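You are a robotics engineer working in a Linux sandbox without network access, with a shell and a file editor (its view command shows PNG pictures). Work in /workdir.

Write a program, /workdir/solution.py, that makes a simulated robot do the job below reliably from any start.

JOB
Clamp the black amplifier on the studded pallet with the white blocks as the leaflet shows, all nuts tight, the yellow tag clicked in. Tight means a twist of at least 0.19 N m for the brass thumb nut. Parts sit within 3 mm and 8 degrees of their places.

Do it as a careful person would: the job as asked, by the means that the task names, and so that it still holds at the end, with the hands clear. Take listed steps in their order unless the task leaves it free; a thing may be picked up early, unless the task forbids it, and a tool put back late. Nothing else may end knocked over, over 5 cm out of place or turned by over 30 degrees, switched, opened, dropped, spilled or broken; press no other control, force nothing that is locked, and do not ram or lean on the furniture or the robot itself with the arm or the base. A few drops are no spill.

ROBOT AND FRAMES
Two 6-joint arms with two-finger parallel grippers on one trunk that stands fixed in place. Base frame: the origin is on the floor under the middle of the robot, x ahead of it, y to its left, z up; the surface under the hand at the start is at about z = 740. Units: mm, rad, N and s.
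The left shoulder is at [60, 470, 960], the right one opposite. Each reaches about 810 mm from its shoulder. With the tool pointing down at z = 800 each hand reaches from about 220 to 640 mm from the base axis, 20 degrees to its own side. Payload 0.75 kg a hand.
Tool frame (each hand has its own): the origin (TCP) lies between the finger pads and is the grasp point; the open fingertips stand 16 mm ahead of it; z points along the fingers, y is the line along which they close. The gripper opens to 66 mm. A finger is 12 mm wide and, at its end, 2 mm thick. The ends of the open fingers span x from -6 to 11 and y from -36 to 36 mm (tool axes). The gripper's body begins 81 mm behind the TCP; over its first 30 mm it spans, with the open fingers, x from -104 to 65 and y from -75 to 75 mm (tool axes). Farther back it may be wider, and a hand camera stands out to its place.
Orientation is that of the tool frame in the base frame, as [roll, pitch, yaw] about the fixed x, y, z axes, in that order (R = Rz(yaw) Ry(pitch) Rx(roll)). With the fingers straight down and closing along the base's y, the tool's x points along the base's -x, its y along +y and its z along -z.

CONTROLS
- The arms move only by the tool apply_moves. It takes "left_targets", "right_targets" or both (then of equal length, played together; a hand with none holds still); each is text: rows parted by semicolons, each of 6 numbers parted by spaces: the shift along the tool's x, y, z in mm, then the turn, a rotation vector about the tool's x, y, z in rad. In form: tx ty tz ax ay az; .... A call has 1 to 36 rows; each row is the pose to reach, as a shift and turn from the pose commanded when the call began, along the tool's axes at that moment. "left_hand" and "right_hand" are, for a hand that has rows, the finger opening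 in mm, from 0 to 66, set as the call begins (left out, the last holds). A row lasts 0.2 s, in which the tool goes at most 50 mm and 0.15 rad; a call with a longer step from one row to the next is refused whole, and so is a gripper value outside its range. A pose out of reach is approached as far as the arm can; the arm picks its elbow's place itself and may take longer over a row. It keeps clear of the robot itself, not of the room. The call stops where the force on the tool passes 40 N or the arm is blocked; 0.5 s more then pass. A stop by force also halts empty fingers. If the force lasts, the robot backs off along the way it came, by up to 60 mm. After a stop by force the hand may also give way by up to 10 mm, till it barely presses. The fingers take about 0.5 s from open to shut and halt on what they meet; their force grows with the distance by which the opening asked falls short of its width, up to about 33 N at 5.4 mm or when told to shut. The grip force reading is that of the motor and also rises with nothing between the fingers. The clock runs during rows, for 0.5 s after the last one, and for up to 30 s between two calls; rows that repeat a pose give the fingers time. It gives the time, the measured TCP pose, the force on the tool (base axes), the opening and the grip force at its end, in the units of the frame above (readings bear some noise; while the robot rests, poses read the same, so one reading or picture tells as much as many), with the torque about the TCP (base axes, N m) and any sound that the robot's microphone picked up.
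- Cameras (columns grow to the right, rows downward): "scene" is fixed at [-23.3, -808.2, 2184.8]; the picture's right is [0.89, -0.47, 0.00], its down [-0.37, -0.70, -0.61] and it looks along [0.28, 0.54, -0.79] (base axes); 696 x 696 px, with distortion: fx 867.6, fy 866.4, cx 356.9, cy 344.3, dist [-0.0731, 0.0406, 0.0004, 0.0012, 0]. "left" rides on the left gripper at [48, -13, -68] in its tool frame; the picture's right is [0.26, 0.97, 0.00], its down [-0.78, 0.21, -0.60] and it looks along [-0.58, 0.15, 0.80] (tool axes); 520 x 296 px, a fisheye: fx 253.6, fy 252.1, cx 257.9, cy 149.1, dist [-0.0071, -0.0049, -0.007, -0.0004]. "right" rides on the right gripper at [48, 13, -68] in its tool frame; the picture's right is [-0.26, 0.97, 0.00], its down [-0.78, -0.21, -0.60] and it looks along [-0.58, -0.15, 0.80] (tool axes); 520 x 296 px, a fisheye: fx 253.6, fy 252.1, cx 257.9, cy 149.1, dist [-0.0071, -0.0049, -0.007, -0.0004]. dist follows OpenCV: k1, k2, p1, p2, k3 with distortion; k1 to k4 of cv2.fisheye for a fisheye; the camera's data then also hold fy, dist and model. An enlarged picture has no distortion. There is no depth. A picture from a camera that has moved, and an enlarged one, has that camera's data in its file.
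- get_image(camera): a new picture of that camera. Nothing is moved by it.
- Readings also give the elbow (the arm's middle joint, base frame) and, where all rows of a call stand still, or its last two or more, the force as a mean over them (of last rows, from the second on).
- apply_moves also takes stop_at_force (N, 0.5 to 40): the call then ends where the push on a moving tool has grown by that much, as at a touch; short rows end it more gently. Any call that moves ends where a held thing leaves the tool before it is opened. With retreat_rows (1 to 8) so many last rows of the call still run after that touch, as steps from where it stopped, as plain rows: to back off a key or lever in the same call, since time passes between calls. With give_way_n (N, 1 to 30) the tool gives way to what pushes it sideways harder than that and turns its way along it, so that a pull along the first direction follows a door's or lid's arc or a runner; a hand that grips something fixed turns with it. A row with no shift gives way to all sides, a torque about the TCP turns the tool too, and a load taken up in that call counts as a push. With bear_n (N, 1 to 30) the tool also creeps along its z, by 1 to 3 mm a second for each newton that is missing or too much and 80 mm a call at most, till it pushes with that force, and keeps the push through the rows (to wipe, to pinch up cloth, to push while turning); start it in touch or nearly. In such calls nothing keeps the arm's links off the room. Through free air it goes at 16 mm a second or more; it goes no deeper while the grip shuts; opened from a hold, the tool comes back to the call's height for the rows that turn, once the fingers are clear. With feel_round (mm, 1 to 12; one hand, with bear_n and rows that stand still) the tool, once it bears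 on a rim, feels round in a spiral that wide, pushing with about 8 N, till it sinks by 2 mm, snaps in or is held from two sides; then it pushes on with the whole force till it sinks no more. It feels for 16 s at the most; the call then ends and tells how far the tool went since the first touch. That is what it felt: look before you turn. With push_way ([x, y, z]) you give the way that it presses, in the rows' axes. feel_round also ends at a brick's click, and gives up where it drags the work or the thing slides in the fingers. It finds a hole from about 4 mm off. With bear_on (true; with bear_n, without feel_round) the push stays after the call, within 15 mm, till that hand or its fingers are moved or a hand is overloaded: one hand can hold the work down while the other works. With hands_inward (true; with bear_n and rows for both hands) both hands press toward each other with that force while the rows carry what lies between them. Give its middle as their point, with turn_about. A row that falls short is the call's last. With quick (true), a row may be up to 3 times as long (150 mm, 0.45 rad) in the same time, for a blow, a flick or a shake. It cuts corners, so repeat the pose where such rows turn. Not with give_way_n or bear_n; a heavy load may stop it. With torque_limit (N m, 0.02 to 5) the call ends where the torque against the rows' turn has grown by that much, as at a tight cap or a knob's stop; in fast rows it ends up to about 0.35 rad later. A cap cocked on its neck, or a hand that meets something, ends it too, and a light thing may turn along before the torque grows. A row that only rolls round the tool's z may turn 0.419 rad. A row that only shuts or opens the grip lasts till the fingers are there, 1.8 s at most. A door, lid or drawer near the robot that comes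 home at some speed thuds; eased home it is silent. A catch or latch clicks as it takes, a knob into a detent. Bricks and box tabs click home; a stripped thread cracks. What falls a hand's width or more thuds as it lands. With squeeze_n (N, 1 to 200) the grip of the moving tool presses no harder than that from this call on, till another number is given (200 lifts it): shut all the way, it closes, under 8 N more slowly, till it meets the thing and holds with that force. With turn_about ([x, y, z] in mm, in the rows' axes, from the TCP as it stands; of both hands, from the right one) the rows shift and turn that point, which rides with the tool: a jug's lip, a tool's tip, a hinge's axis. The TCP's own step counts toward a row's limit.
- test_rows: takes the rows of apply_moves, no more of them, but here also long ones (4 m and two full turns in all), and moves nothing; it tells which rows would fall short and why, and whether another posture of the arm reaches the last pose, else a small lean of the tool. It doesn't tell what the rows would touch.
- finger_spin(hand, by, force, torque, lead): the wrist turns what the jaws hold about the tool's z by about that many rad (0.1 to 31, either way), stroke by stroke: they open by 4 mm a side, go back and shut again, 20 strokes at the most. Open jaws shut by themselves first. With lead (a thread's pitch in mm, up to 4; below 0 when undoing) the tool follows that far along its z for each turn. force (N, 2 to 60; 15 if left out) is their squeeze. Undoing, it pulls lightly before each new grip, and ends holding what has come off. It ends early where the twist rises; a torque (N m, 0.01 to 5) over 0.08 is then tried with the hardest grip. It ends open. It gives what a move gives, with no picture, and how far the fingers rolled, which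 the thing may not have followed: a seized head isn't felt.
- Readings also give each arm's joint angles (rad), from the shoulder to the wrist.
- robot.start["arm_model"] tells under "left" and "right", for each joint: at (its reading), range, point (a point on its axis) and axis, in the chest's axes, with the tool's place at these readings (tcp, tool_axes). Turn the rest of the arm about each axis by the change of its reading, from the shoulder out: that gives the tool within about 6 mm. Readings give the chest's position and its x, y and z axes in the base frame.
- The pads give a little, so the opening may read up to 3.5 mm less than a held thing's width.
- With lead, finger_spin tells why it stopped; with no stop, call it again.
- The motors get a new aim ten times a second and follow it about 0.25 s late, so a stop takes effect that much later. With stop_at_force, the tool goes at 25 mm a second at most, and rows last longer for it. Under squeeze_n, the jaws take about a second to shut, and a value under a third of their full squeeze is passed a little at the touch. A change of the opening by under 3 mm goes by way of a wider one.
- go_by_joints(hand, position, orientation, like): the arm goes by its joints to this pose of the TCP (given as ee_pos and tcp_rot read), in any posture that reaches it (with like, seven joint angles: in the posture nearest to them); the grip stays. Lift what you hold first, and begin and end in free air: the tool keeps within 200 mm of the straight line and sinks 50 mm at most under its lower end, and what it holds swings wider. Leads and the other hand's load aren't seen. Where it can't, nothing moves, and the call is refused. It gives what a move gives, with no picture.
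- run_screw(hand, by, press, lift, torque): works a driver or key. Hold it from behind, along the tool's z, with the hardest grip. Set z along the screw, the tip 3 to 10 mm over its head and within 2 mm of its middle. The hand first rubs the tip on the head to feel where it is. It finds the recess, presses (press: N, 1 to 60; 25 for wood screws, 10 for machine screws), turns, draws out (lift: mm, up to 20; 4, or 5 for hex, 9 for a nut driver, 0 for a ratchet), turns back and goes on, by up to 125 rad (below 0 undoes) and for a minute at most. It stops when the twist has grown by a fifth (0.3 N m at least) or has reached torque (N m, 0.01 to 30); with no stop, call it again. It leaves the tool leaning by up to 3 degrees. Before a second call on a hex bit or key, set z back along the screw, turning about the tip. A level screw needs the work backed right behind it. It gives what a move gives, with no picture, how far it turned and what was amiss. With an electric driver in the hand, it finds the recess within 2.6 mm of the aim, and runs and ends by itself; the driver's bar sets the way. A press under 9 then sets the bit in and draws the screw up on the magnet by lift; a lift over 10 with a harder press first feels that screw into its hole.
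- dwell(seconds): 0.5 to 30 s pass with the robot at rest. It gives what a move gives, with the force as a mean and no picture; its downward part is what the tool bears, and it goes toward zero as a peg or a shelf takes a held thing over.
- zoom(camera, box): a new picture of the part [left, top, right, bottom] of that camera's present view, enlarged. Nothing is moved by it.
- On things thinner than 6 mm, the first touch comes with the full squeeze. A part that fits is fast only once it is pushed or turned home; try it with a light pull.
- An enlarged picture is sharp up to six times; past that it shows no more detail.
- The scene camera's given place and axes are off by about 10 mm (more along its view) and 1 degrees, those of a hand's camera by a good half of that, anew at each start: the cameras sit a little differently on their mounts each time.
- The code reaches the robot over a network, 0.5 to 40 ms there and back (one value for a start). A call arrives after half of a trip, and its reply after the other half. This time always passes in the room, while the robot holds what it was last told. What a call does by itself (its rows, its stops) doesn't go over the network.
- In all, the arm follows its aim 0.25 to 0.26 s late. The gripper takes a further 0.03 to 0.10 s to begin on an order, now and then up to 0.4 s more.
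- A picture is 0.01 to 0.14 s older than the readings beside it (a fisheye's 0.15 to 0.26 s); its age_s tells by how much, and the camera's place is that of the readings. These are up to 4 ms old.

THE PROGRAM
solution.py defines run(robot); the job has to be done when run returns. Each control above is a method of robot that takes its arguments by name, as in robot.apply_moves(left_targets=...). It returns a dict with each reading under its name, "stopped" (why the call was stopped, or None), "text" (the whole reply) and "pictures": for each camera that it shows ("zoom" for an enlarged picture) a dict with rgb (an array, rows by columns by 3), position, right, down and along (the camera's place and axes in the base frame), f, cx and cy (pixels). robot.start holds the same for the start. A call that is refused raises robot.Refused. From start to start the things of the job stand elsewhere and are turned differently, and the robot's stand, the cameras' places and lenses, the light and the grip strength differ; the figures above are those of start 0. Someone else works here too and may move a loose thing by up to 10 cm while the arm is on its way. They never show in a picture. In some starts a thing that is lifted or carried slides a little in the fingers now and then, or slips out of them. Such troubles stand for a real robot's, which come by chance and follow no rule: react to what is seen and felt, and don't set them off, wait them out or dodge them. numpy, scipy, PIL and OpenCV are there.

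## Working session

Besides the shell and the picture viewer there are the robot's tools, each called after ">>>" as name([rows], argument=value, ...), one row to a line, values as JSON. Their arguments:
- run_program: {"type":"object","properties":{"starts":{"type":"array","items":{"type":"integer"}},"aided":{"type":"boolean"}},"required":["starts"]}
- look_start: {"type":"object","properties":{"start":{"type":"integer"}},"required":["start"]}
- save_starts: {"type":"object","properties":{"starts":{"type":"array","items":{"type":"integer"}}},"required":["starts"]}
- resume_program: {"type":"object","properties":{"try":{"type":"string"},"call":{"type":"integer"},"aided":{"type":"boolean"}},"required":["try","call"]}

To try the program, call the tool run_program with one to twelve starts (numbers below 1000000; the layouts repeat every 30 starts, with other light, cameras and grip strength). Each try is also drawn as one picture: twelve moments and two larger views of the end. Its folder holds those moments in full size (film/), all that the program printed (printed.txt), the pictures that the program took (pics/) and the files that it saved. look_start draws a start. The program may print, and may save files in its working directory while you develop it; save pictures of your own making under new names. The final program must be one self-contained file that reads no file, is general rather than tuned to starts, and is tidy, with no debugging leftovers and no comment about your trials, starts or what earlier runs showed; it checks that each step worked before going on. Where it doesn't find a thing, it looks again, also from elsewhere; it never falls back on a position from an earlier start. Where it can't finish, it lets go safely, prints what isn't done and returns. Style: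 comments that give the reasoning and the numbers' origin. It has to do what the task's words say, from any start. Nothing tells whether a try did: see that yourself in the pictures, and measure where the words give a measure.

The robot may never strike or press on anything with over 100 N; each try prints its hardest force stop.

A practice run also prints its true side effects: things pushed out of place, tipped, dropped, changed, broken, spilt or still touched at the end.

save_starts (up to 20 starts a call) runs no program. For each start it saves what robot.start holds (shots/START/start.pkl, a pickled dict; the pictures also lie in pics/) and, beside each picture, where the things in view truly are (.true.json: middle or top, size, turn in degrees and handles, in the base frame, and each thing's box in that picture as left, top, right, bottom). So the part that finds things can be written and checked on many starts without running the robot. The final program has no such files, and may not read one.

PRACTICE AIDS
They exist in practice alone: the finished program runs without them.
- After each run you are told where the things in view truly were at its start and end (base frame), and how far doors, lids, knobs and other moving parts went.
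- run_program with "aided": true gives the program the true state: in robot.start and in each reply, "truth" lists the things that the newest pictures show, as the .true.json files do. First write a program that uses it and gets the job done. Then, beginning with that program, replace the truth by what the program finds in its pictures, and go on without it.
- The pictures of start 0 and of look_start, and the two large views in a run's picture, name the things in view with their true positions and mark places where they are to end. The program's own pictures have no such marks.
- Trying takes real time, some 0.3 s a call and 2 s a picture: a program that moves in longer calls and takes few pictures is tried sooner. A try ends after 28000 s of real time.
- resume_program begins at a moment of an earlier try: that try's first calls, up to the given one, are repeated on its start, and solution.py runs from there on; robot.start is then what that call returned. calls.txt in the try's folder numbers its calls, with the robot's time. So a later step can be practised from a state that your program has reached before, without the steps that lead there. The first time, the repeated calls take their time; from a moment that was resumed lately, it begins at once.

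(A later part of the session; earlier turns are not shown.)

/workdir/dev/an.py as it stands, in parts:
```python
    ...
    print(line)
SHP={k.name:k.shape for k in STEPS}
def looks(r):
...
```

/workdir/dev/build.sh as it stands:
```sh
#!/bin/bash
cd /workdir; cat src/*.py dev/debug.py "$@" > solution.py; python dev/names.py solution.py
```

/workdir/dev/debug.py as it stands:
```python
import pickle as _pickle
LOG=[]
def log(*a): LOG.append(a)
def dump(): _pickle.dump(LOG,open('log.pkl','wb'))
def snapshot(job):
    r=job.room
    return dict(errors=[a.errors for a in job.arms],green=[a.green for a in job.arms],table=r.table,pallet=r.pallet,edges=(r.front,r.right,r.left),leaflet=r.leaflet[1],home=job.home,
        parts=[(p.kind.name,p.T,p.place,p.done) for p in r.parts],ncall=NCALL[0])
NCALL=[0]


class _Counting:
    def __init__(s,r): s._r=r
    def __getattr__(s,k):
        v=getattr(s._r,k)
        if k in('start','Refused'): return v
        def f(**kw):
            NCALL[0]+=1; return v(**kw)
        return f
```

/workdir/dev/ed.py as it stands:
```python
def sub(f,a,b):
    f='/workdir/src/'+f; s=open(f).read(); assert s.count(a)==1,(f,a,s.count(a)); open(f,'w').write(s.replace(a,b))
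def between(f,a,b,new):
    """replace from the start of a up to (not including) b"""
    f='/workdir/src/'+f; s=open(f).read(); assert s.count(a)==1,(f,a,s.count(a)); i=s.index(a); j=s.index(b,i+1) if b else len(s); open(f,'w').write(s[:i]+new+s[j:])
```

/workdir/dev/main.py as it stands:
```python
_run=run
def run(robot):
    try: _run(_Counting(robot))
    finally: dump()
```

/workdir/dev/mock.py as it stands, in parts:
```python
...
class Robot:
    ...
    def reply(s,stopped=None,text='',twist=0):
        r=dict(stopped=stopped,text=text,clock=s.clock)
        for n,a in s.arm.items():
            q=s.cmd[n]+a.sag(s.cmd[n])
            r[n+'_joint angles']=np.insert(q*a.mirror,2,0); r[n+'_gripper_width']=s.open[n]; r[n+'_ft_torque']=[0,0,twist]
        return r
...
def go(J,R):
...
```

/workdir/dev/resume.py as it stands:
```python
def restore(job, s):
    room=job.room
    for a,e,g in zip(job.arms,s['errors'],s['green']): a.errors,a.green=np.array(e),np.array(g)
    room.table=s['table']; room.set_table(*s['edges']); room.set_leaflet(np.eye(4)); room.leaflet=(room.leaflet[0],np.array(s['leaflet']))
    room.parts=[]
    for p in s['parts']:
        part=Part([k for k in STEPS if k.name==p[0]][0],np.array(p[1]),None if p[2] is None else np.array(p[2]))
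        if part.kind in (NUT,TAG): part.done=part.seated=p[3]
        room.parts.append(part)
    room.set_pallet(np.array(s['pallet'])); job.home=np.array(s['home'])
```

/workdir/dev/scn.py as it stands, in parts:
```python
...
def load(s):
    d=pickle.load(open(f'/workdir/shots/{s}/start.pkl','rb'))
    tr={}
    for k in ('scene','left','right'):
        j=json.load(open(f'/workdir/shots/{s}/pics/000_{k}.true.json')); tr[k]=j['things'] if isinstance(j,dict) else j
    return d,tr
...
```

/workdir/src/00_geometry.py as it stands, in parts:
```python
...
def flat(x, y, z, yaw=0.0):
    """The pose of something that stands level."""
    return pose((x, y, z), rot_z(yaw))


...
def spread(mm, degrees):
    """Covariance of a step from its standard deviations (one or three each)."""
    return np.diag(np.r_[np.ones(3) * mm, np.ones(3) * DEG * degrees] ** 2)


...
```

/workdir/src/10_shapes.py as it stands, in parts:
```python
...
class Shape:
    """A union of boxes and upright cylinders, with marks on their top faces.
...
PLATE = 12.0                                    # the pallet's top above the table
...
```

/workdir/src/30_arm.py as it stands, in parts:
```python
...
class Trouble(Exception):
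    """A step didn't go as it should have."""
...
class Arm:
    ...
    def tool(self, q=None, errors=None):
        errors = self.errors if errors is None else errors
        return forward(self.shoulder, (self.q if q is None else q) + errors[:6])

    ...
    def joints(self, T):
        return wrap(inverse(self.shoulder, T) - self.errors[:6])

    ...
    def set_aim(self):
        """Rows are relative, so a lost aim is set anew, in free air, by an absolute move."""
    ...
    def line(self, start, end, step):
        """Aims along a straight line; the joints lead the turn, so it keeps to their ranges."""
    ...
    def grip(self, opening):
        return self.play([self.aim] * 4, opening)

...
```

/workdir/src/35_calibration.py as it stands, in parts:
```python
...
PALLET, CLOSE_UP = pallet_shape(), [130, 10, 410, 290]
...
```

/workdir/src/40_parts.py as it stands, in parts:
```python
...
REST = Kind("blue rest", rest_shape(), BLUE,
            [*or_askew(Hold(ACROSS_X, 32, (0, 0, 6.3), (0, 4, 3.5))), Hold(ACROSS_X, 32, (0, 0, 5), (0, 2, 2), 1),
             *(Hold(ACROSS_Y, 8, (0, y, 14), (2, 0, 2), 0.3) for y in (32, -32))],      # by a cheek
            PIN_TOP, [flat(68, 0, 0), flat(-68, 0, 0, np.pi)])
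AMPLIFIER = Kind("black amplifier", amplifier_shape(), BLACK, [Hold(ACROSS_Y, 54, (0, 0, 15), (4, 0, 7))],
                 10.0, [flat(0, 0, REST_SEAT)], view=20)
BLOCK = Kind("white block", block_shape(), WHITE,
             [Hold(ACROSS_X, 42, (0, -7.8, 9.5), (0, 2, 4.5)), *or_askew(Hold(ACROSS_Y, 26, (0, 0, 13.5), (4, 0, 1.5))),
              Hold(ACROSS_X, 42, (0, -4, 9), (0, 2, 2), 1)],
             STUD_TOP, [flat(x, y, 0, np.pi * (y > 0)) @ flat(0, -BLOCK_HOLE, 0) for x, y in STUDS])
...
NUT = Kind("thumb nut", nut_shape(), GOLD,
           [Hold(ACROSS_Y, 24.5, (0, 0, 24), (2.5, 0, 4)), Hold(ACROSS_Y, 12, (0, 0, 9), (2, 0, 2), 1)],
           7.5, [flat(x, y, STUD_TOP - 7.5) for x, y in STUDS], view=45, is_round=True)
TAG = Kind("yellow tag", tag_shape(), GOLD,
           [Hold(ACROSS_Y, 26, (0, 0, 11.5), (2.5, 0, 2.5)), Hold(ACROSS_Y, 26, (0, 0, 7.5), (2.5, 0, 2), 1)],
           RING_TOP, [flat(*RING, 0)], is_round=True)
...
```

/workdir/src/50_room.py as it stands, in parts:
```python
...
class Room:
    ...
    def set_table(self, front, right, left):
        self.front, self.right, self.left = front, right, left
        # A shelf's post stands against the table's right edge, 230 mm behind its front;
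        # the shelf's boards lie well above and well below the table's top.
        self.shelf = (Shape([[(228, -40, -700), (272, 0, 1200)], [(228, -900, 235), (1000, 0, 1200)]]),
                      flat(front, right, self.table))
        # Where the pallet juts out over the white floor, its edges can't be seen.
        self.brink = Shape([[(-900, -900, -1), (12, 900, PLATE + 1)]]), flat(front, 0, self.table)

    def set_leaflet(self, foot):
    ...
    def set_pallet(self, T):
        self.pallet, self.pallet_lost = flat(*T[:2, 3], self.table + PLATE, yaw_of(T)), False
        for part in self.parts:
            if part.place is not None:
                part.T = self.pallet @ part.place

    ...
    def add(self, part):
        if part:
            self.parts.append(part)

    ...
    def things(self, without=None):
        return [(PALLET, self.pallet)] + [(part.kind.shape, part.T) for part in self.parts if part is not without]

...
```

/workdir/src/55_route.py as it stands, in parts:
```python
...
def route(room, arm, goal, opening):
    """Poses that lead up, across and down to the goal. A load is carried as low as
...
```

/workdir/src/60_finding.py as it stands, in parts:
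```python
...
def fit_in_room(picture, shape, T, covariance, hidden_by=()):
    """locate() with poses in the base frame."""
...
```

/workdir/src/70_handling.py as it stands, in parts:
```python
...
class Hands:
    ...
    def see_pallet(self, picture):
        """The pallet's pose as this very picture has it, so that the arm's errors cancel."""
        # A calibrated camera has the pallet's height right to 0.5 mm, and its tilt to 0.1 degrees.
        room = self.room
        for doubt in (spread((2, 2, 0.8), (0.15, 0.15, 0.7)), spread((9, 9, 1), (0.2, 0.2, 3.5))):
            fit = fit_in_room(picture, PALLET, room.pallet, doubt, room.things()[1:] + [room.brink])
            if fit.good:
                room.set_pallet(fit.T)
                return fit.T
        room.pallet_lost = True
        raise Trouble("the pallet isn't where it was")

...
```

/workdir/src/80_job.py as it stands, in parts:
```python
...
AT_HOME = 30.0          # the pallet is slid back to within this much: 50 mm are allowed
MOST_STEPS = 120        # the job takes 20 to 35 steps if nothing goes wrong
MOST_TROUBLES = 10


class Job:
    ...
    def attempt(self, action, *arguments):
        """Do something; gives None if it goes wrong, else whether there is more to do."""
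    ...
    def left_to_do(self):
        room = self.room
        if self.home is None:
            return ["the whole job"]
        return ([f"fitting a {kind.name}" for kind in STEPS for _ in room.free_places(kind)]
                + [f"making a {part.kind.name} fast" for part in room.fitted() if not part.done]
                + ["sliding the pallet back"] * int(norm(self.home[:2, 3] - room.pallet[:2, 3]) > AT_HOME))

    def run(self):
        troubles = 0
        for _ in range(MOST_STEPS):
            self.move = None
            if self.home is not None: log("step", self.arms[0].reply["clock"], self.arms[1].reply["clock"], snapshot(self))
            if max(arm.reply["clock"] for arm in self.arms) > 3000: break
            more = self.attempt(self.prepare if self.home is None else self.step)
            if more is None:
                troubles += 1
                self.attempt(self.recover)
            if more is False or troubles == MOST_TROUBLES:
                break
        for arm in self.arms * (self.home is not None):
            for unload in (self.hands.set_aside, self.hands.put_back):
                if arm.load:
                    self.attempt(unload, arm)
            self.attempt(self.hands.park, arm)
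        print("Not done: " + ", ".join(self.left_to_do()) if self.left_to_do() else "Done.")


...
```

```bash
cd /workdir/dev; cat > /tmp/e.py <<'E'
from ed import *
sub('50_room.py','''        # Where the pallet juts out over the white floor, its edges can't be seen.
''','')
sub('50_room.py','''        self.brink = Shape([[(-900, -900, -1), (12, 900, PLATE + 1)]]), flat(front, 0, self.table)
''','''        self.brink = Shape([[(-900, -900, -1), (12, 900, PLATE + 1)]]), flat(front, 0, self.table)     # before its front
''')
between('70_handling.py','''        # A calibrated camera has the pallet's height''','''        room.pallet_lost = True
''','''        room, parts = self.room, self.room.things()[1:]
        # A calibrated camera has the pallet's height right to 0.5 mm, and its tilt to 0.1 degrees.
        for doubt in (spread((2, 2, 0.8), (0.15, 0.15, 0.7)), spread((9, 9, 1), (0.2, 0.2, 3.5))):
            fit = fit_in_room(picture, PALLET, room.pallet, doubt, parts)
            # Where it juts out over the white floor, its edges needn't be seen.
            if fit.good or (fit.matched > 25 and
                            fit_in_room(picture, PALLET, fit.T, spread(0.1, 0.1), parts + [room.brink]).share > 0.7):
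                room.set_pallet(fit.T)
                return fit.T
''')
sub('80_job.py','''MOST_STEPS = 120        # the job takes 20 to 35 steps if nothing goes wrong
MOST_TROUBLES = 10
''','''MOST_STEPS = 150        # the job takes 20 to 35 steps if nothing goes wrong
MOST_TROUBLES = 8       # with no headway between them
''')
between('80_job.py','''        troubles = 0
''','''        for arm in self.arms * (self.home is not None):''','''        troubles = collections.Counter()                    # by how much was left to do
        for _ in range(MOST_STEPS):
            self.move = None
            if self.home is not None: log("step", self.arms[0].reply["clock"], self.arms[1].reply["clock"], snapshot(self))
            if max(arm.reply["clock"] for arm in self.arms) > 4000: break
            more = self.attempt(self.prepare if self.home is None else self.step)
            if more is None:
                troubles[tuple(self.left_to_do())] += 1
                self.attempt(self.recover)
            if more is False or MOST_TROUBLES in troubles.values():
                break
''')
E
PYTHONPATH=. python /tmp/e.py; sed -i "s/if k.name==p\[0\]/if k.name.endswith(p[0])/" resume.py; sed -i "s/^SHP={k.name:k.shape for k in STEPS}/SHP={k.name:k.shape for k in STEPS}; SHP['amplifier']=AMPLIFIER.shape/" an.py; grep -n "name" idset.py; cat mksn.py exp_drag.py
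```

```text
13:                    if k in t['name']: seen[(k,*np.round(np.array(t['centre'])/8))]=(KINDS[k].name,tpose(t))
24:    if k!=kind.name or norm(apply(U,kind.middle)-apply(T,kind.middle))>35: return 'false'
28:if __name__=='__main__':
38:                        v=judge(kind,part.T,truth) if part else 'none'; C[kind.name[-5:],v]+=1
39:                        if v!='ok': bad.append((r,i,kind.name[-5:],v))
from an import *
def lit(x):
    if isinstance(x,np.ndarray): return np.round(x,6).tolist()
    if isinstance(x,(list,tuple)): return [lit(y) for y in x]
    if isinstance(x,dict): return {k:lit(v) for k,v in x.items()}
    if isinstance(x,np.generic): return x.item()
    return x
out={}
for a in sys.argv[1:]:
    r,_,n=a.partition(':'); L,d=getlog(r)
    s=[l for l in L if l[0]=='step'][int(n or 0)][3]
    p=[l for l in L if l[0]=='look'][0][5]
    out[r]=lit(s)
    out[r]['key']=lit(list([l for l in L if l[0]=='play'][0][5]['right_ee_pos']))
print('SN=',out)
print('''def mine(robot):
    p=robot.start["pictures"]["left"]
    return min(SN.items(),key=lambda kv: norm(np.array(kv[1]["key"])-robot.start["right_ee_pos"]))
def restored(robot,fresh=True):
    name,s=mine(robot); job=Job(_Counting(robot)); restore(job,s); print(name)
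    if fresh:
        for arm in job.arms:
            arm.set_aim(); arm.go(shifted(arm.tool(), (min(0, 230 - arm.tool()[0, 3]), 0, 0)), parking(arm), opening=OPEN)
    return name,job
''')
def run(robot):
    try: experiment(robot)
    finally: dump()
def experiment(robot):
    name,job=restored(robot); room,hands=job.room,job.hands
    for _ in range(7):
        if job.reach(room.pallet)<=STEADY_REACH: break
        log("step",job.arms[0].reply["clock"],job.arms[1].reply["clock"],snapshot(job))
        job.move=None; before=room.pallet
        if job.attempt(job.step) is None: job.attempt(job.recover)
        print((room.pallet-before)[:2,3].round(1),(wrap(yaw_of(room.pallet)-yaw_of(job.home))/DEG).round(1),job.reach(room.pallet).round())
    for a in job.arms: hands.park(a)
```

```bash
cd /workdir/dev; cat > exp_drop.py <<'E'
# practice only: let go of one part of each kind somewhere on its way, to exercise the recovery
_move=Hands.move; _DROPPED=set(); _RNG=[]
def _dropping(self,arm,goal,opening):
    rng=_RNG[0]
    if arm.load and arm.load.kind.name not in _DROPPED and rng.random()<{REST:.4,AMPLIFIER:.3,BLOCK:.3,NUT:.4,TAG:.7}[arm.load.kind]:
        _DROPPED.add(arm.load.kind.name); arm.set_aim()
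        poses=route(self.room,arm,goal,round(arm.opening)); pts=[arm.tool()]+poses
        cand=[(i,q) for i in range(len(poses)) for q in arm.line(arm.joints(pts[i]),arm.joints(pts[i+1]),25)]
        i,q=cand[rng.integers(len(cand))]
        arm.go(*poses[:i],arm.tool(q),rest=0)
        arm.grip(min(66,arm.opening+8))
        raise Trouble(f'test drop {arm.load.kind.name} {arm.tool()[:3,3].round()}')
    _move(self,arm,goal,opening)
Hands.move=_dropping
_run=run
def run(robot):
    _RNG.append(np.random.default_rng(int(abs(robot.start['left_ee_pos'][0])*10)))
    try: _run(_Counting(robot))
    finally: dump()
E
./build.sh dev/main.py; timeout 200 python mock.py 2 26 | cut -c1-250; ./build.sh dev/exp_drop.py
```

```text
2 12s clock 1339 rL0/0 rL15/15 aL0/0 bR0/0 bR8/8 bR0/0 bR15/15> bL0/0 nR0/0 T nR0/0 T nR15/15 T nR22/22 T tL15/15 []
26 13s clock 1302 rL0/0 rL15/15 aL0/0 bR0/0 bR22/22 nR0/0 T nR22/22 T nL22/22 T nR22/22 T tL15/15 []
```

>>> run_program(starts=[151,152,155,158,160,163,165,168,170,174], aided=true)

```text
start 151: the program ran to its end; ended at 2034 s after 1066 calls; force stops 0; side effects: none; picture: runs/029_start151/film.png
truly, at the start (base frame, mm): studded pallet middle [400.0, 17.0, 762.0], turned -89.0 degrees; blue rest middle [289.0, 312.0, 749.0], turned 111.0 degrees; blue rest middle [363.0, 231.0, 749.0], turned 66.0 degrees; black amplifier middle [490.0, 273.0, 754.0], turned -107.0 degrees; white clamp block middle [556.0, -236.0, 749.0], turned -41.0 degrees; white clamp block middle [385.0, -180.0, 749.0], turned -1.0 degrees; white clamp block middle [355.0, -245.0, 749.0], turned 85.0 degrees; white clamp block middle [282.0, -172.0, 749.0], turned 67.0 degrees; brass thumb nut middle [491.0, -286.0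, 754.0], turned 30.0 degrees; brass thumb nut middle [502.0, -190.0, 754.0], turned -91.0 degrees; brass thumb nut middle [607.0, -111.0, 754.0], turned -155.0 degrees; brass thumb nut middle [603.0, -339.0, 754.0], turned 108.0 degrees; yellow code tag middle [608.0, 85.0, 748.0], turned -24.0 degrees
truly, at the end (base frame, mm): studded pallet middle [375.0, 1.0, 762.0], turned -89.0 degrees; blue rest middle [376.0, -60.0, 761.0], turned -89.0 degrees; blue rest middle [375.0, 76.0, 761.0], turned 91.0 degrees; black amplifier middle [376.0, 9.0, 775.0], turned -90.0 degrees; white clamp block middle [332.0, -34.0, 761.0], turned -89.0 degrees; white clamp block middle [419.0, 50.0, 761.0], turned 90.0 degrees; white clamp block middle [419.0, -34.0, 761.0], turned 90.0 degrees; white clamp block middle [331.0, 49.0, 761.0], turned -85.0 degrees; brass thumb nut middle [424.0, 50.0, 784.0], turned 147.0 degrees; brass thumb nut middle [325.0, 49.0, 784.0], turned -83.0 degrees; brass thumb nut middle [425.0, -34.0, 784.0], turned -161.0 degrees; brass thumb nut middle [326.0, -35.0, 784.0], turned 27.0 degrees; yellow code tag middle [298.0, -101.0, 760.0], turned -130.0 degrees; box of nitrile gloves middle [621.0, -570.0, 1064.0], turned -90.0 degrees
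Trouble: test drop blue rest [367. 221. 802.]
Trouble: the left arm was stopped: stopped in row 2 (left hand): the held thing left the tool; the commanded pose is now the measured one
Trouble: the left arm was stopped: stopped in row 1 (left hand): the held thing left the tool; the commanded pose is now the measured one
Trouble: a black amplifier isn't where it was
Trouble: test drop black amplifier [530. 247. 823.]
Trouble: test drop white block [ 387. -189.  827.]
Trouble: the right arm was stopped: stopped in row 1 (right hand): the held thing left the tool; the commanded pose is now the measured one
Trouble: test drop thumb nut [406. -23. 832.]
Trouble: a thumb nut isn't where it was
Trouble: test drop yellow tag [606.  92. 827.]
Done.

start 152: the program ran to its end; ended at 2066 s after 1048 calls; force stops 0; side effects: none; picture: runs/029_start152/film.png
truly, at the start (base frame, mm): studded pallet middle [397.0, -7.0, 762.0], turned -90.0 degrees; blue rest middle [292.0, 278.0, 749.0], turned 146.0 degrees; blue rest middle [317.0, 181.0, 749.0], turned 101.0 degrees; black amplifier middle [466.0, 308.0, 754.0], turned 42.0 degrees; white clamp block middle [453.0, -276.0, 749.0], turned 169.0 degrees; white clamp block middle [346.0, -223.0, 749.0], turned 97.0 degrees; white clamp block middle [583.0, -273.0, 749.0], turned -134.0 degrees; white clamp block middle [292.0, -251.0, 749.0], turned -12.0 degrees; brass thumb nut middle [403.0, -338.0, 754.0], turned 143.0 degrees; brass thumb nut middle [525.0, -195.0, 754.0], turned -129.0 degrees; brass thumb nut middle [661.0, -261.0, 754.0], turned -133.0 degrees; brass thumb nut middle [464.0, -204.0, 754.0], turned 133.0 degrees; yellow code tag middle [578.0, 117.0, 748.0], turned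 179.0 degrees
truly, at the end (base frame, mm): studded pallet middle [387.0, -11.0, 762.0], turned -91.0 degrees; blue rest middle [385.0, -72.0, 761.0], turned -91.0 degrees; blue rest middle [389.0, 64.0, 761.0], turned 89.0 degrees; black amplifier middle [387.0, -3.0, 775.0], turned -91.0 degrees; white clamp block middle [429.0, -47.0, 761.0], turned 88.0 degrees; white clamp block middle [432.0, 37.0, 761.0], turned 89.0 degrees; white clamp block middle [342.0, -45.0, 761.0], turned -91.0 degrees; white clamp block middle [344.0, 39.0, 761.0], turned -91.0 degrees; brass thumb nut middle [339.0, 39.0, 784.0], turned -164.0 degrees; brass thumb nut middle [435.0, -47.0, 784.0], turned -134.0 degrees; brass thumb nut middle [437.0, 37.0, 784.0], turned -80.0 degrees; brass thumb nut middle [336.0, -45.0, 784.0], turned 142.0 degrees; yellow code tag middle [306.0, -110.0, 760.0], turned 145.0 degrees; box of nitrile gloves middle [621.0, -570.0, 1064.0], turned -90.0 degrees
Trouble: a blue rest isn't where it was
Trouble: test drop blue rest [365. -63. 815.]
Trouble: test drop white block [ 392. -154.  823.]
Trouble: the white block doesn't go into its place
Trouble: a white block isn't where it was
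Trouble: there is no room to put the white block down
Trouble: test drop thumb nut [ 524. -197.  803.]
Done.

start 155: the program ran to its end; ended at 887 s after 365 calls; force stops 0; side effects: none; picture: runs/029_start155/film.png
truly, at the start (base frame, mm): studded pallet middle [432.0, 91.0, 762.0], turned -88.0 degrees; blue rest middle [669.0, 397.0, 749.0], turned 45.0 degrees; blue rest middle [305.0, 304.0, 749.0], turned -17.0 degrees; black amplifier middle [497.0, 404.0, 754.0], turned -153.0 degrees; white clamp block middle [584.0, -137.0, 749.0], turned -94.0 degrees; white clamp block middle [524.0, -125.0, 749.0], turned 86.0 degrees; white clamp block middle [291.0, -108.0, 749.0], turned 110.0 degrees; white clamp block middle [465.0, -118.0, 749.0], turned 145.0 degrees; brass thumb nut middle [407.0, -243.0, 754.0], turned 148.0 degrees; brass thumb nut middle [463.0, -201.0, 754.0], turned 16.0 degrees; brass thumb nut middle [626.0, 147.0, 754.0], turned 72.0 degrees; brass thumb nut middle [558.0, -210.0, 754.0], turned -139.0 degrees; yellow code tag middle [557.0, 288.0, 748.0], turned 167.0 degrees
truly, at the end (base frame, mm): studded pallet middle [402.0, 109.0, 762.0], turned -87.0 degrees; blue rest middle [406.0, 48.0, 761.0], turned -87.0 degrees; blue rest middle [398.0, 184.0, 761.0], turned 93.0 degrees; black amplifier middle [402.0, 116.0, 775.0], turned -87.0 degrees; white clamp block middle [361.0, 72.0, 761.0], turned -87.0 degrees; white clamp block middle [444.0, 160.0, 761.0], turned 93.0 degrees; white clamp block middle [448.0, 77.0, 761.0], turned 94.0 degrees; white clamp block middle [354.0, 122.0, 761.0], turned -96.0 degrees; brass thumb nut middle [407.0, -243.0, 754.0], turned 148.0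 degrees; brass thumb nut middle [463.0, -201.0, 754.0], turned 16.0 degrees; brass thumb nut middle [626.0, 147.0, 754.0], turned 72.0 degrees; brass thumb nut middle [558.0, -210.0, 754.0], turned -139.0 degrees; yellow code tag middle [557.0, 288.0, 748.0], turned 167.0 degrees; box of nitrile gloves middle [671.0, -470.0, 1064.0], turned -90.0 degrees
Trouble: test drop white block [348. 120. 824.]
Trouble: no way is found to move a white block
Trouble: no way is found to move a white block
Trouble: no way is found to move a white block
Trouble: no way is found to move a white block
Trouble: no way is found to move a white block
Trouble: no way is found to move a white block
Trouble: no way is found to move a white block
Trouble: no way is found to move a white block
Not done: fitting a white block, fitting a thumb nut, fitting a thumb nut, fitting a thumb nut, fitting a thumb nut, fitting a yellow tag, sliding the pallet back

start 158: the program ran to its end; ended at 1895 s after 1003 calls; force stops 0; side effects: none; picture: runs/029_start158/film.png
truly, at the start (base frame, mm): studded pallet middle [410.0, -10.0, 762.0], turned -91.0 degrees; blue rest middle [316.0, 194.0, 749.0], turned 147.0 degrees; blue rest middle [328.0, 338.0, 749.0], turned -85.0 degrees; black amplifier middle [493.0, 289.0, 754.0], turned -85.0 degrees; white clamp block middle [414.0, -303.0, 749.0], turned 60.0 degrees; white clamp block middle [551.0, -227.0, 749.0], turned 163.0 degrees; white clamp block middle [326.0, -228.0, 749.0], turned -67.0 degrees; white clamp block middle [479.0, -284.0, 749.0], turned -103.0 degrees; brass thumb nut middle [616.0, -3.0, 754.0], turned 26.0 degrees; brass thumb nut middle [660.0, -167.0, 754.0], turned 149.0 degrees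; brass thumb nut middle [668.0, -110.0, 754.0], turned -143.0 degrees; brass thumb nut middle [611.0, -229.0, 754.0], turned 93.0 degrees; yellow code tag middle [604.0, 178.0, 748.0], turned 96.0 degrees; fuse tray middle [631.0, -790.0, 1058.0], turned -90.0 degrees; box of nitrile gloves middle [671.0, -570.0, 1064.0], turned -90.0 degrees
truly, at the end (base frame, mm): studded pallet middle [394.0, -3.0, 762.0], turned -94.0 degrees; blue rest middle [398.0, 72.0, 761.0], turned 86.0 degrees; blue rest middle [390.0, -64.0, 761.0], turned -94.0 degrees; black amplifier middle [394.0, 4.0, 775.0], turned -94.0 degrees; white clamp block middle [440.0, 42.0, 761.0], turned 86.0 degrees; white clamp block middle [434.0, -41.0, 761.0], turned 87.0 degrees; white clamp block middle [348.0, -35.0, 761.0], turned -94.0 degrees; white clamp block middle [353.0, 48.0, 761.0], turned -94.0 degrees; brass thumb nut middle [348.0, 48.0, 784.0], turned 95.0 degrees; brass thumb nut middle [440.0, -42.0, 784.0], turned -98.0 degrees; brass thumb nut middle [446.0, 42.0, 784.0], turned -157.0 degrees; brass thumb nut middle [342.0, -36.0, 784.0], turned 80.0 degrees; yellow code tag middle [309.0, -100.0, 760.0], turned 19.0 degrees
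Trouble: the left arm was stopped: stopped in row 5 (left hand): the held thing left the tool; the commanded pose is now the measured one
Trouble: test drop black amplifier [443. 155. 822.]
Trouble: test drop white block [ 478. -283.  813.]
Trouble: the right arm was stopped: stopped in row 3 (right hand): the held thing left the tool; the commanded pose is now the measured one
Trouble: test drop thumb nut [544. -28. 808.]
Trouble: a thumb nut isn't where it was
Trouble: a thumb nut isn't where it was
Trouble: a thumb nut isn't where it was
Done.

start 160: the program ran to its end; ended at 410 s after 178 calls; force stops 0; side effects: none; picture: runs/029_start160/film.png
truly, at the start (base frame, mm): studded pallet middle [414.0, 46.0, 762.0], turned -86.0 degrees; blue rest middle [618.0, 148.0, 749.0], turned 133.0 degrees; blue rest middle [346.0, 299.0, 749.0], turned -7.0 degrees; black amplifier middle [574.0, 328.0, 754.0], turned 57.0 degrees; white clamp block middle [484.0, -254.0, 749.0], turned -142.0 degrees; white clamp block middle [406.0, -271.0, 749.0], turned 125.0 degrees; white clamp block middle [650.0, -228.0, 749.0], turned -100.0 degrees; white clamp block middle [324.0, -221.0, 749.0], turned -22.0 degrees; brass thumb nut middle [558.0, -198.0, 754.0], turned -111.0 degrees; brass thumb nut middle [586.0, -267.0, 754.0], turned -172.0 degrees; brass thumb nut middle [627.0, 42.0, 754.0], turned 45.0 degrees; brass thumb nut middle [630.0, -121.0, 754.0], turned 123.0 degrees; yellow code tag middle [421.0, 301.0, 748.0], turned 8.0 degrees
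truly, at the end (base frame, mm): studded pallet middle [379.0, 83.0, 762.0], turned -87.0 degrees; blue rest middle [574.0, 70.0, 749.0], turned 137.0 degrees; blue rest middle [375.0, 158.0, 761.0], turned 93.0 degrees; black amplifier middle [574.0, 328.0, 754.0], turned 57.0 degrees; white clamp block middle [484.0, -254.0, 749.0], turned -142.0 degrees; white clamp block middle [406.0, -271.0, 749.0], turned 125.0 degrees; white clamp block middle [650.0, -228.0, 749.0], turned -100.0 degrees; white clamp block middle [324.0, -221.0, 749.0], turned -22.0 degrees; brass thumb nut middle [558.0, -198.0, 754.0], turned -111.0 degrees; brass thumb nut middle [586.0, -267.0, 754.0], turned -172.0 degrees; brass thumb nut middle [627.0, 42.0, 754.0], turned 45.0 degrees; brass thumb nut middle [630.0, -121.0, 754.0], turned 123.0 degrees; yellow code tag middle [421.0, 301.0, 748.0], turned 8.0 degrees
Trouble: test drop blue rest [377. 201. 802.]
Trouble: a blue rest isn't where it was
Trouble: no way is found to move a blue rest
Trouble: no way is found to move a blue rest
Trouble: no way is found to move a blue rest
Trouble: no way is found to move a blue rest
Trouble: no way is found to move a blue rest
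Trouble: no way is found to move a blue rest
Trouble: no way is found to move a blue rest
Not done: fitting a blue rest, fitting a black amplifier, fitting a white block, fitting a white block, fitting a white block, fitting a white block, fitting a thumb nut, fitting a thumb nut, fitting a thumb nut, fitting a thumb nut, fitting a yellow tag, sliding the pallet back

start 163: the program ran to its end; ended at 1430 s after 746 calls; force stops 0; side effects: none; picture: runs/029_start163/film.png
truly, at the start (base frame, mm): studded pallet middle [511.0, -9.0, 762.0], turned 83.0 degrees; blue rest middle [310.0, 322.0, 749.0], turned -160.0 degrees; blue rest middle [317.0, 147.0, 749.0], turned -13.0 degrees; black amplifier middle [493.0, 276.0, 754.0], turned 154.0 degrees; white clamp block middle [304.0, -126.0, 749.0], turned -11.0 degrees; white clamp block middle [344.0, -334.0, 749.0], turned -17.0 degrees; white clamp block middle [553.0, -338.0, 749.0], turned -179.0 degrees; white clamp block middle [371.0, -265.0, 749.0], turned 46.0 degrees; brass thumb nut middle [471.0, -218.0, 754.0], turned -14.0 degrees; brass thumb nut middle [561.0, -290.0, 754.0], turned 62.0 degrees; brass thumb nut middle [504.0, -276.0, 754.0], turned -6.0 degrees; brass thumb nut middle [560.0, -224.0, 754.0], turned 46.0 degrees; yellow code tag middle [677.0, 252.0, 748.0], turned 31.0 degrees
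truly, at the end (base frame, mm): studded pallet middle [379.0, 9.0, 762.0], turned 84.0 degrees; blue rest middle [371.0, -65.0, 761.0], turned -96.0 degrees; blue rest middle [384.0, 71.0, 761.0], turned 85.0 degrees; black amplifier middle [378.0, 3.0, 775.0], turned 85.0 degrees; white clamp block middle [330.0, -35.0, 761.0], turned -96.0 degrees; white clamp block middle [339.0, 49.0, 761.0], turned -96.0 degrees; white clamp block middle [425.0, 40.0, 761.0], turned 84.0 degrees; white clamp block middle [418.0, -43.0, 761.0], turned 85.0 degrees; brass thumb nut middle [311.0, 29.0, 762.0], turned 29.0 degrees; brass thumb nut middle [325.0, -34.0, 784.0], turned 80.0 degrees; brass thumb nut middle [333.0, 49.0, 784.0], turned 15.0 degrees; brass thumb nut middle [423.0, -44.0, 784.0], turned 22.0 degrees; yellow code tag middle [677.0, 252.0, 748.0], turned 31.0 degrees
Trouble: test drop white block [ 340. -170.  823.]
Trouble: test drop thumb nut [340. -31. 834.]
Trouble: no way is found to move a thumb nut
Trouble: no way is found to move a thumb nut
Trouble: no way is found to move a thumb nut
Trouble: no way is found to move a thumb nut
Trouble: no way is found to move a thumb nut
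Trouble: no way is found to move a thumb nut
Trouble: no way is found to move a thumb nut
Trouble: no way is found to move a thumb nut
Not done: fitting a thumb nut, fitting a yellow tag, sliding the pallet back

start 165: the program ran to its end; ended at 1820 s after 940 calls; force stops 0; side effects: none; picture: runs/029_start165/film.png
truly, at the start (base frame, mm): studded pallet middle [430.0, -57.0, 762.0], turned -90.0 degrees; blue rest middle [331.0, 151.0, 749.0], turned -15.0 degrees; blue rest middle [543.0, 223.0, 749.0], turned 150.0 degrees; black amplifier middle [434.0, 215.0, 754.0], turned -106.0 degrees; white clamp block middle [368.0, -364.0, 749.0], turned 176.0 degrees; white clamp block middle [525.0, -250.0, 749.0], turned -42.0 degrees; white clamp block middle [415.0, -294.0, 749.0], turned -110.0 degrees; white clamp block middle [523.0, -353.0, 749.0], turned 133.0 degrees; brass thumb nut middle [608.0, -22.0, 754.0], turned 176.0 degrees; brass thumb nut middle [692.0, -344.0, 754.0], turned -29.0 degrees; brass thumb nut middle [305.0, -308.0, 754.0], turned 1.0 degrees; brass thumb nut middle [357.0, -245.0, 754.0], turned 63.0 degrees; yellow code tag middle [613.0, -94.0, 748.0], turned 68.0 degrees
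truly, at the end (base frame, mm): studded pallet middle [413.0, -49.0, 762.0], turned -92.0 degrees; blue rest middle [410.0, -111.0, 761.0], turned -92.0 degrees; blue rest middle [415.0, 26.0, 761.0], turned 88.0 degrees; black amplifier middle [413.0, -42.0, 775.0], turned -92.0 degrees; white clamp block middle [458.0, -2.0, 761.0], turned 88.0 degrees; white clamp block middle [367.0, -82.0, 761.0], turned -92.0 degrees; white clamp block middle [371.0, 1.0, 761.0], turned -92.0 degrees; white clamp block middle [455.0, -86.0, 761.0], turned 88.0 degrees; brass thumb nut middle [362.0, -83.0, 784.0], turned 148.0 degrees; brass thumb nut middle [464.0, -2.0, 784.0], turned -39.0 degrees; brass thumb nut middle [460.0, -86.0, 784.0], turned -7.0 degrees; brass thumb nut middle [365.0, 1.0, 784.0], turned 75.0 degrees; yellow code tag middle [331.0, -147.0, 760.0], turned -112.0 degrees
Trouble: test drop blue rest [350.  82. 803.]
Trouble: the left arm was stopped: stopped in row 18 (left hand): the held thing left the tool; the commanded pose is now the measured one
Trouble: test drop white block [420. -43. 823.]
Trouble: test drop thumb nut [ 492. -114.  827.]
Done.

start 168: the program ran to its end; ended at 2198 s after 1029 calls; force stops 0; side effects: none; picture: runs/029_start168/film.png
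truly, at the start (base frame, mm): studded pallet middle [368.0, 83.0, 762.0], turned -89.0 degrees; blue rest middle [397.0, 336.0, 749.0], turned 164.0 degrees; blue rest middle [287.0, 362.0, 749.0], turned 7.0 degrees; black amplifier middle [529.0, 382.0, 754.0], turned 156.0 degrees; white clamp block middle [601.0, -108.0, 749.0], turned -5.0 degrees; white clamp block middle [547.0, -248.0, 749.0], turned -143.0 degrees; white clamp block middle [389.0, -108.0, 749.0], turned -94.0 degrees; white clamp block middle [313.0, -170.0, 749.0], turned 124.0 degrees; brass thumb nut middle [480.0, -146.0, 754.0], turned -54.0 degrees; brass thumb nut middle [365.0, -231.0, 754.0], turned -94.0 degrees; brass thumb nut middle [537.0, -171.0, 754.0], turned 146.0 degrees; brass thumb nut middle [621.0, -185.0, 754.0], turned -40.0 degrees; yellow code tag middle [549.0, 203.0, 748.0], turned 88.0 degrees
truly, at the end (base frame, mm): studded pallet middle [360.0, 99.0, 762.0], turned -90.0 degrees; blue rest middle [360.0, 37.0, 761.0], turned -90.0 degrees; blue rest middle [360.0, 174.0, 761.0], turned 90.0 degrees; black amplifier middle [360.0, 106.0, 775.0], turned -90.0 degrees; white clamp block middle [317.0, 147.0, 761.0], turned -90.0 degrees; white clamp block middle [404.0, 147.0, 761.0], turned 90.0 degrees; white clamp block middle [317.0, 64.0, 761.0], turned -90.0 degrees; white clamp block middle [404.0, 64.0, 761.0], turned 90.0 degrees; brass thumb nut middle [410.0, 63.0, 784.0], turned -87.0 degrees; brass thumb nut middle [409.0, 147.0, 784.0], turned -78.0 degrees; brass thumb nut middle [311.0, 63.0, 784.0], turned 154.0 degrees; brass thumb nut middle [311.0, 147.0, 784.0], turned 24.0 degrees; yellow code tag middle [282.0, -3.0, 760.0],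 turned 89.0 degrees; box of nitrile gloves middle [621.0, -470.0, 1064.0], turned -90.0 degrees
Trouble: test drop blue rest [359. 166. 803.]
Trouble: a blue rest isn't where it was
Trouble: test drop white block [313. 121. 820.]
Trouble: there is no room to put the white block down
Done.

start 170: the program ran to its end; ended at 1798 s after 859 calls; force stops 0; side effects: none; picture: runs/029_start170/film.png
truly, at the start (base frame, mm): studded pallet middle [414.0, -3.0, 762.0], turned -86.0 degrees; blue rest middle [405.0, 239.0, 749.0], turned -112.0 degrees; blue rest middle [307.0, 249.0, 749.0], turned 27.0 degrees; black amplifier middle [572.0, 313.0, 754.0], turned -61.0 degrees; white clamp block middle [416.0, -209.0, 749.0], turned 153.0 degrees; white clamp block middle [484.0, -308.0, 749.0], turned 32.0 degrees; white clamp block middle [594.0, -205.0, 749.0], turned 23.0 degrees; white clamp block middle [363.0, -288.0, 749.0], turned 35.0 degrees; brass thumb nut middle [479.0, -238.0, 754.0], turned -36.0 degrees; brass thumb nut middle [307.0, -271.0, 754.0], turned -156.0 degrees; brass thumb nut middle [614.0, -131.0, 754.0], turned -42.0 degrees; brass thumb nut middle [621.0, -333.0, 754.0], turned 17.0 degrees; yellow code tag middle [357.0, 342.0, 748.0], turned -56.0 degrees
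truly, at the end (base frame, mm): studded pallet middle [376.0, -25.0, 762.0], turned -90.0 degrees; blue rest middle [377.0, -86.0, 761.0], turned -90.0 degrees; blue rest middle [376.0, 50.0, 761.0], turned 90.0 degrees; black amplifier middle [377.0, -18.0, 775.0], turned -90.0 degrees; white clamp block middle [420.0, -60.0, 761.0], turned 90.0 degrees; white clamp block middle [420.0, 23.0, 761.0], turned 90.0 degrees; white clamp block middle [332.0, 24.0, 761.0], turned -90.0 degrees; white clamp block middle [333.0, -60.0, 761.0], turned -90.0 degrees; brass thumb nut middle [407.0, -211.0, 750.0], turned -134.0 degrees; brass thumb nut middle [327.0, 24.0, 784.0], turned -175.0 degrees; brass thumb nut middle [426.0, -60.0, 784.0], turned -46.0 degrees; brass thumb nut middle [327.0, -60.0, 784.0], turned -65.0 degrees; yellow code tag middle [357.0, 342.0, 748.0], turned -56.0 degrees
Trouble: test drop blue rest [342. 171. 804.]
Trouble: test drop white block [345. -13. 825.]
Trouble: a white block isn't where it was
Trouble: a white block isn't where it was
Trouble: a white block isn't where it was
Trouble: test drop thumb nut [ 438. -157.  839.]
Trouble: the right hand has no free way
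Trouble: the right hand has no free way
Trouble: the right hand has no free way
Trouble: the right hand has no free way
Trouble: the right hand has no free way
Trouble: the right hand has no free way
Trouble: the right hand has no free way
Trouble: the right hand has no free way
Trouble: the right hand has no free way
Not done: fitting a thumb nut, fitting a yellow tag, sliding the pallet back

start 174: the program ran to its end; ended at 1671 s after 851 calls; force stops 0; side effects: none; picture: runs/029_start174/film.png
truly, at the start (base frame, mm): studded pallet middle [398.0, 23.0, 762.0], turned -90.0 degrees; blue rest middle [280.0, 226.0, 749.0], turned 5.0 degrees; blue rest middle [588.0, 283.0, 749.0], turned -23.0 degrees; black amplifier middle [434.0, 283.0, 754.0], turned 74.0 degrees; white clamp block middle [422.0, -185.0, 749.0], turned -97.0 degrees; white clamp block middle [271.0, -301.0, 749.0], turned -136.0 degrees; white clamp block middle [632.0, -313.0, 749.0], turned -118.0 degrees; white clamp block middle [585.0, -199.0, 749.0], turned 133.0 degrees; brass thumb nut middle [437.0, -248.0, 754.0], turned 104.0 degrees; brass thumb nut middle [490.0, -234.0, 754.0], turned -110.0 degrees; brass thumb nut middle [497.0, -291.0, 754.0], turned -117.0 degrees; brass thumb nut middle [390.0, -317.0, 754.0], turned 1.0 degrees; yellow code tag middle [619.0, -55.0, 748.0], turned -112.0 degrees; box of nitrile gloves middle [621.0, -570.0, 1064.0], turned -90.0 degrees
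truly, at the end (base frame, mm): studded pallet middle [365.0, -7.0, 762.0], turned -90.0 degrees; blue rest middle [365.0, -68.0, 761.0], turned -90.0 degrees; blue rest middle [365.0, 68.0, 761.0], turned 90.0 degrees; black amplifier middle [365.0, 1.0, 775.0], turned -90.0 degrees; white clamp block middle [409.0, -42.0, 761.0], turned 90.0 degrees; white clamp block middle [409.0, 42.0, 761.0], turned 90.0 degrees; white clamp block middle [321.0, 42.0, 761.0], turned -90.0 degrees; white clamp block middle [321.0, -42.0, 761.0], turned -88.0 degrees; brass thumb nut middle [316.0, 42.0, 784.0], turned 112.0 degrees; brass thumb nut middle [414.0, -42.0, 784.0], turned -107.0 degrees; brass thumb nut middle [414.0, 42.0, 784.0], turned 45.0 degrees; yellow code tag middle [420.0, -157.0, 753.0], turned -115.0 degrees; box of nitrile gloves middle [621.0, -570.0, 1064.0], turned -90.0 degrees
Trouble: test drop black amplifier [424. 272. 826.]
Trouble: test drop white block [ 280. -250.  808.]
Trouble: test drop thumb nut [ 406. -181.  839.]
Trouble: test drop yellow tag [ 430. -156.  804.]
Trouble: no way is found to move a yellow tag
Trouble: no way is found to move a yellow tag
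Trouble: no way is found to move a yellow tag
Trouble: no way is found to move a yellow tag
Trouble: no way is found to move a yellow tag
Trouble: no way is found to move a yellow tag
Trouble: no way is found to move a yellow tag
Not done: fitting a yellow tag, sliding the pallet back
```

```bash
cd /workdir/dev; for s in 155 160 163 170 174; do python an2.py 029_start$s | grep -a -A7 "test drop" | tail -9| cut -c1-200 | grep -av "<nut"; echo; done
```

```text
  !! test drop white block [348. 120. 824.] <lost white block [349. 120. 824.]>
#7 t=498 c245 p71 
#8 t=502 c248 p73 block r [289, -111]>[348, -73] ln0 wait  <load 1.0 [1, 0, 0, 1, -1, 0]>
#9 t=549 c268 p77 block l [349, -72]>[448, 72] ln8   <load 0.87 [1, 0, 1, -1, -1, 0]> entry=26.3(0.6,0.3) home=-0.1(-0.2,0.3) FIT[0.0, 0.8, 0.4]1d 0.93
#10 t=596 c292 p81 block r [522, -129]>[288, -73] ln0 wait  <load 1.0 [1, -2, 1, 0, 0, 0]>
#11 t=641 c314 p85 block l [288, -73]>[444, 157] ln0   <load 0.97 [-2, 0, -2, 0, 0, 0]> entry=31.6(0.5,-0.3) pressed=31.1(1.1,-0.7) {[2.7, -0.4, -31.9]} felt=-0.4(-1.8,0.3) FIT[-0.4, -0.4, -0.2]0d 0.9
#12 t=691 c338 p89 
  !! no way is found to move a white block

  !! test drop blue rest [377. 201. 802.] <lost blue rest [377. 200. 802.]>
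#2 t=284 c125 p51 
#3 t=287 c128 p53 rest l [373, 203]>[384, 159] ln0   <load 0.85 [0, 0, 1, 0, 0, 0]> entry=1.6(-0.0,-0.0) home=-1.2(0.0,-0.5) FIT[-0.0, -0.3, -1.4]0d 0.93
#4 t=321 c148 p57 rest l [629, 148]>[311, -134] ln30 wait  FORGET blue rest
  !! a blue rest isn't where it was
#5 t=332 c154 p58 
#6 t=346 c159 p61 
  !! no way is found to move a blue rest

#16 t=755 c377 p99 nut r [469, -218]>[340, -34] ln0  
  !! test drop thumb nut [340. -31. 834.] <lost thumb nut [341. -31. 833.]>
#17 t=786 c392 p101 
#18 t=789 c395 p103 nut r [559, -292]>[340, -34] ln0   <load 0.82 [0, 0, 0, 0, 1, 0]> entry=8.0(-1.2,-1.9) pressed=2.5(-0.4,-0.6) home=0.9(-0.2,-0.3) FIT[0.2, -0.2, 1.6]1d 0.87
#20 t=979 c504 p116 nut r [558, -225]>[435, -36] ln0   <load 0.93 [0, 0, -1, -1, 2, 0]> entry=2.9(0.5,-0.1) home=-0.7(0.2,-1.0) FIT[-0.4, 0.1, -1.5]0d 0.86
#22 t=1160 c609 p129 nut r [503, -276]>[334, 43] ln8   <load 0.82 [0, -1, -1, 0, 0, 0]> entry=1.7(0.7,0.1) home=0.4(0.1,-0.2) FIT[-0.1, -0.1, 0.8]0d 0.80

--
  !! test drop thumb nut [ 438. -157.  839.] <lost thumb nut [ 438. -157.  839.]>
#24 t=1160 c473 p138 
#25 t=1162 c476 p140 nut r [310, -273]>[337, 22] ln0   <load 1.0 [-1, -1, 1, 0, -1, 0]> entry=1.6(0.4,0.2) home=1.6(0.3,-0.0) FIT[-0.1, 0.1, 0.6]1d 0.83
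#27 t=1350 c588 p153 nut r [622, -338]>[336, -60] ln8   <load 0.78 [1, 0, -1, 0, 0, 0]> entry=-0.7(0.3,0.4) FIT[0.1, 0.4, -0.8]0d 0.91
#29 t=1558 c720 p167 nut r [623, -138]>[434, -59] ln22   <load 0.93 [-1, 0, -1, 0, 2, 0]> entry=2.7(1.5,-0.7) home=0.5(0.5,-0.2) FIT[0.0, 0.2, -0.9]0d 0.87

--
  !! test drop yellow tag [ 430. -156.  804.] <lost yellow tag [ 429. -156.  804.]>
#25 t=1590 c829 p160 
#26 t=1598 c832 p162 
  !! no way is found to move a yellow tag
#27 t=1598 c832 p162 
#28 t=1607 c835 p164 
  !! no way is found to move a yellow tag
#29 t=1607 c835 p164 
```

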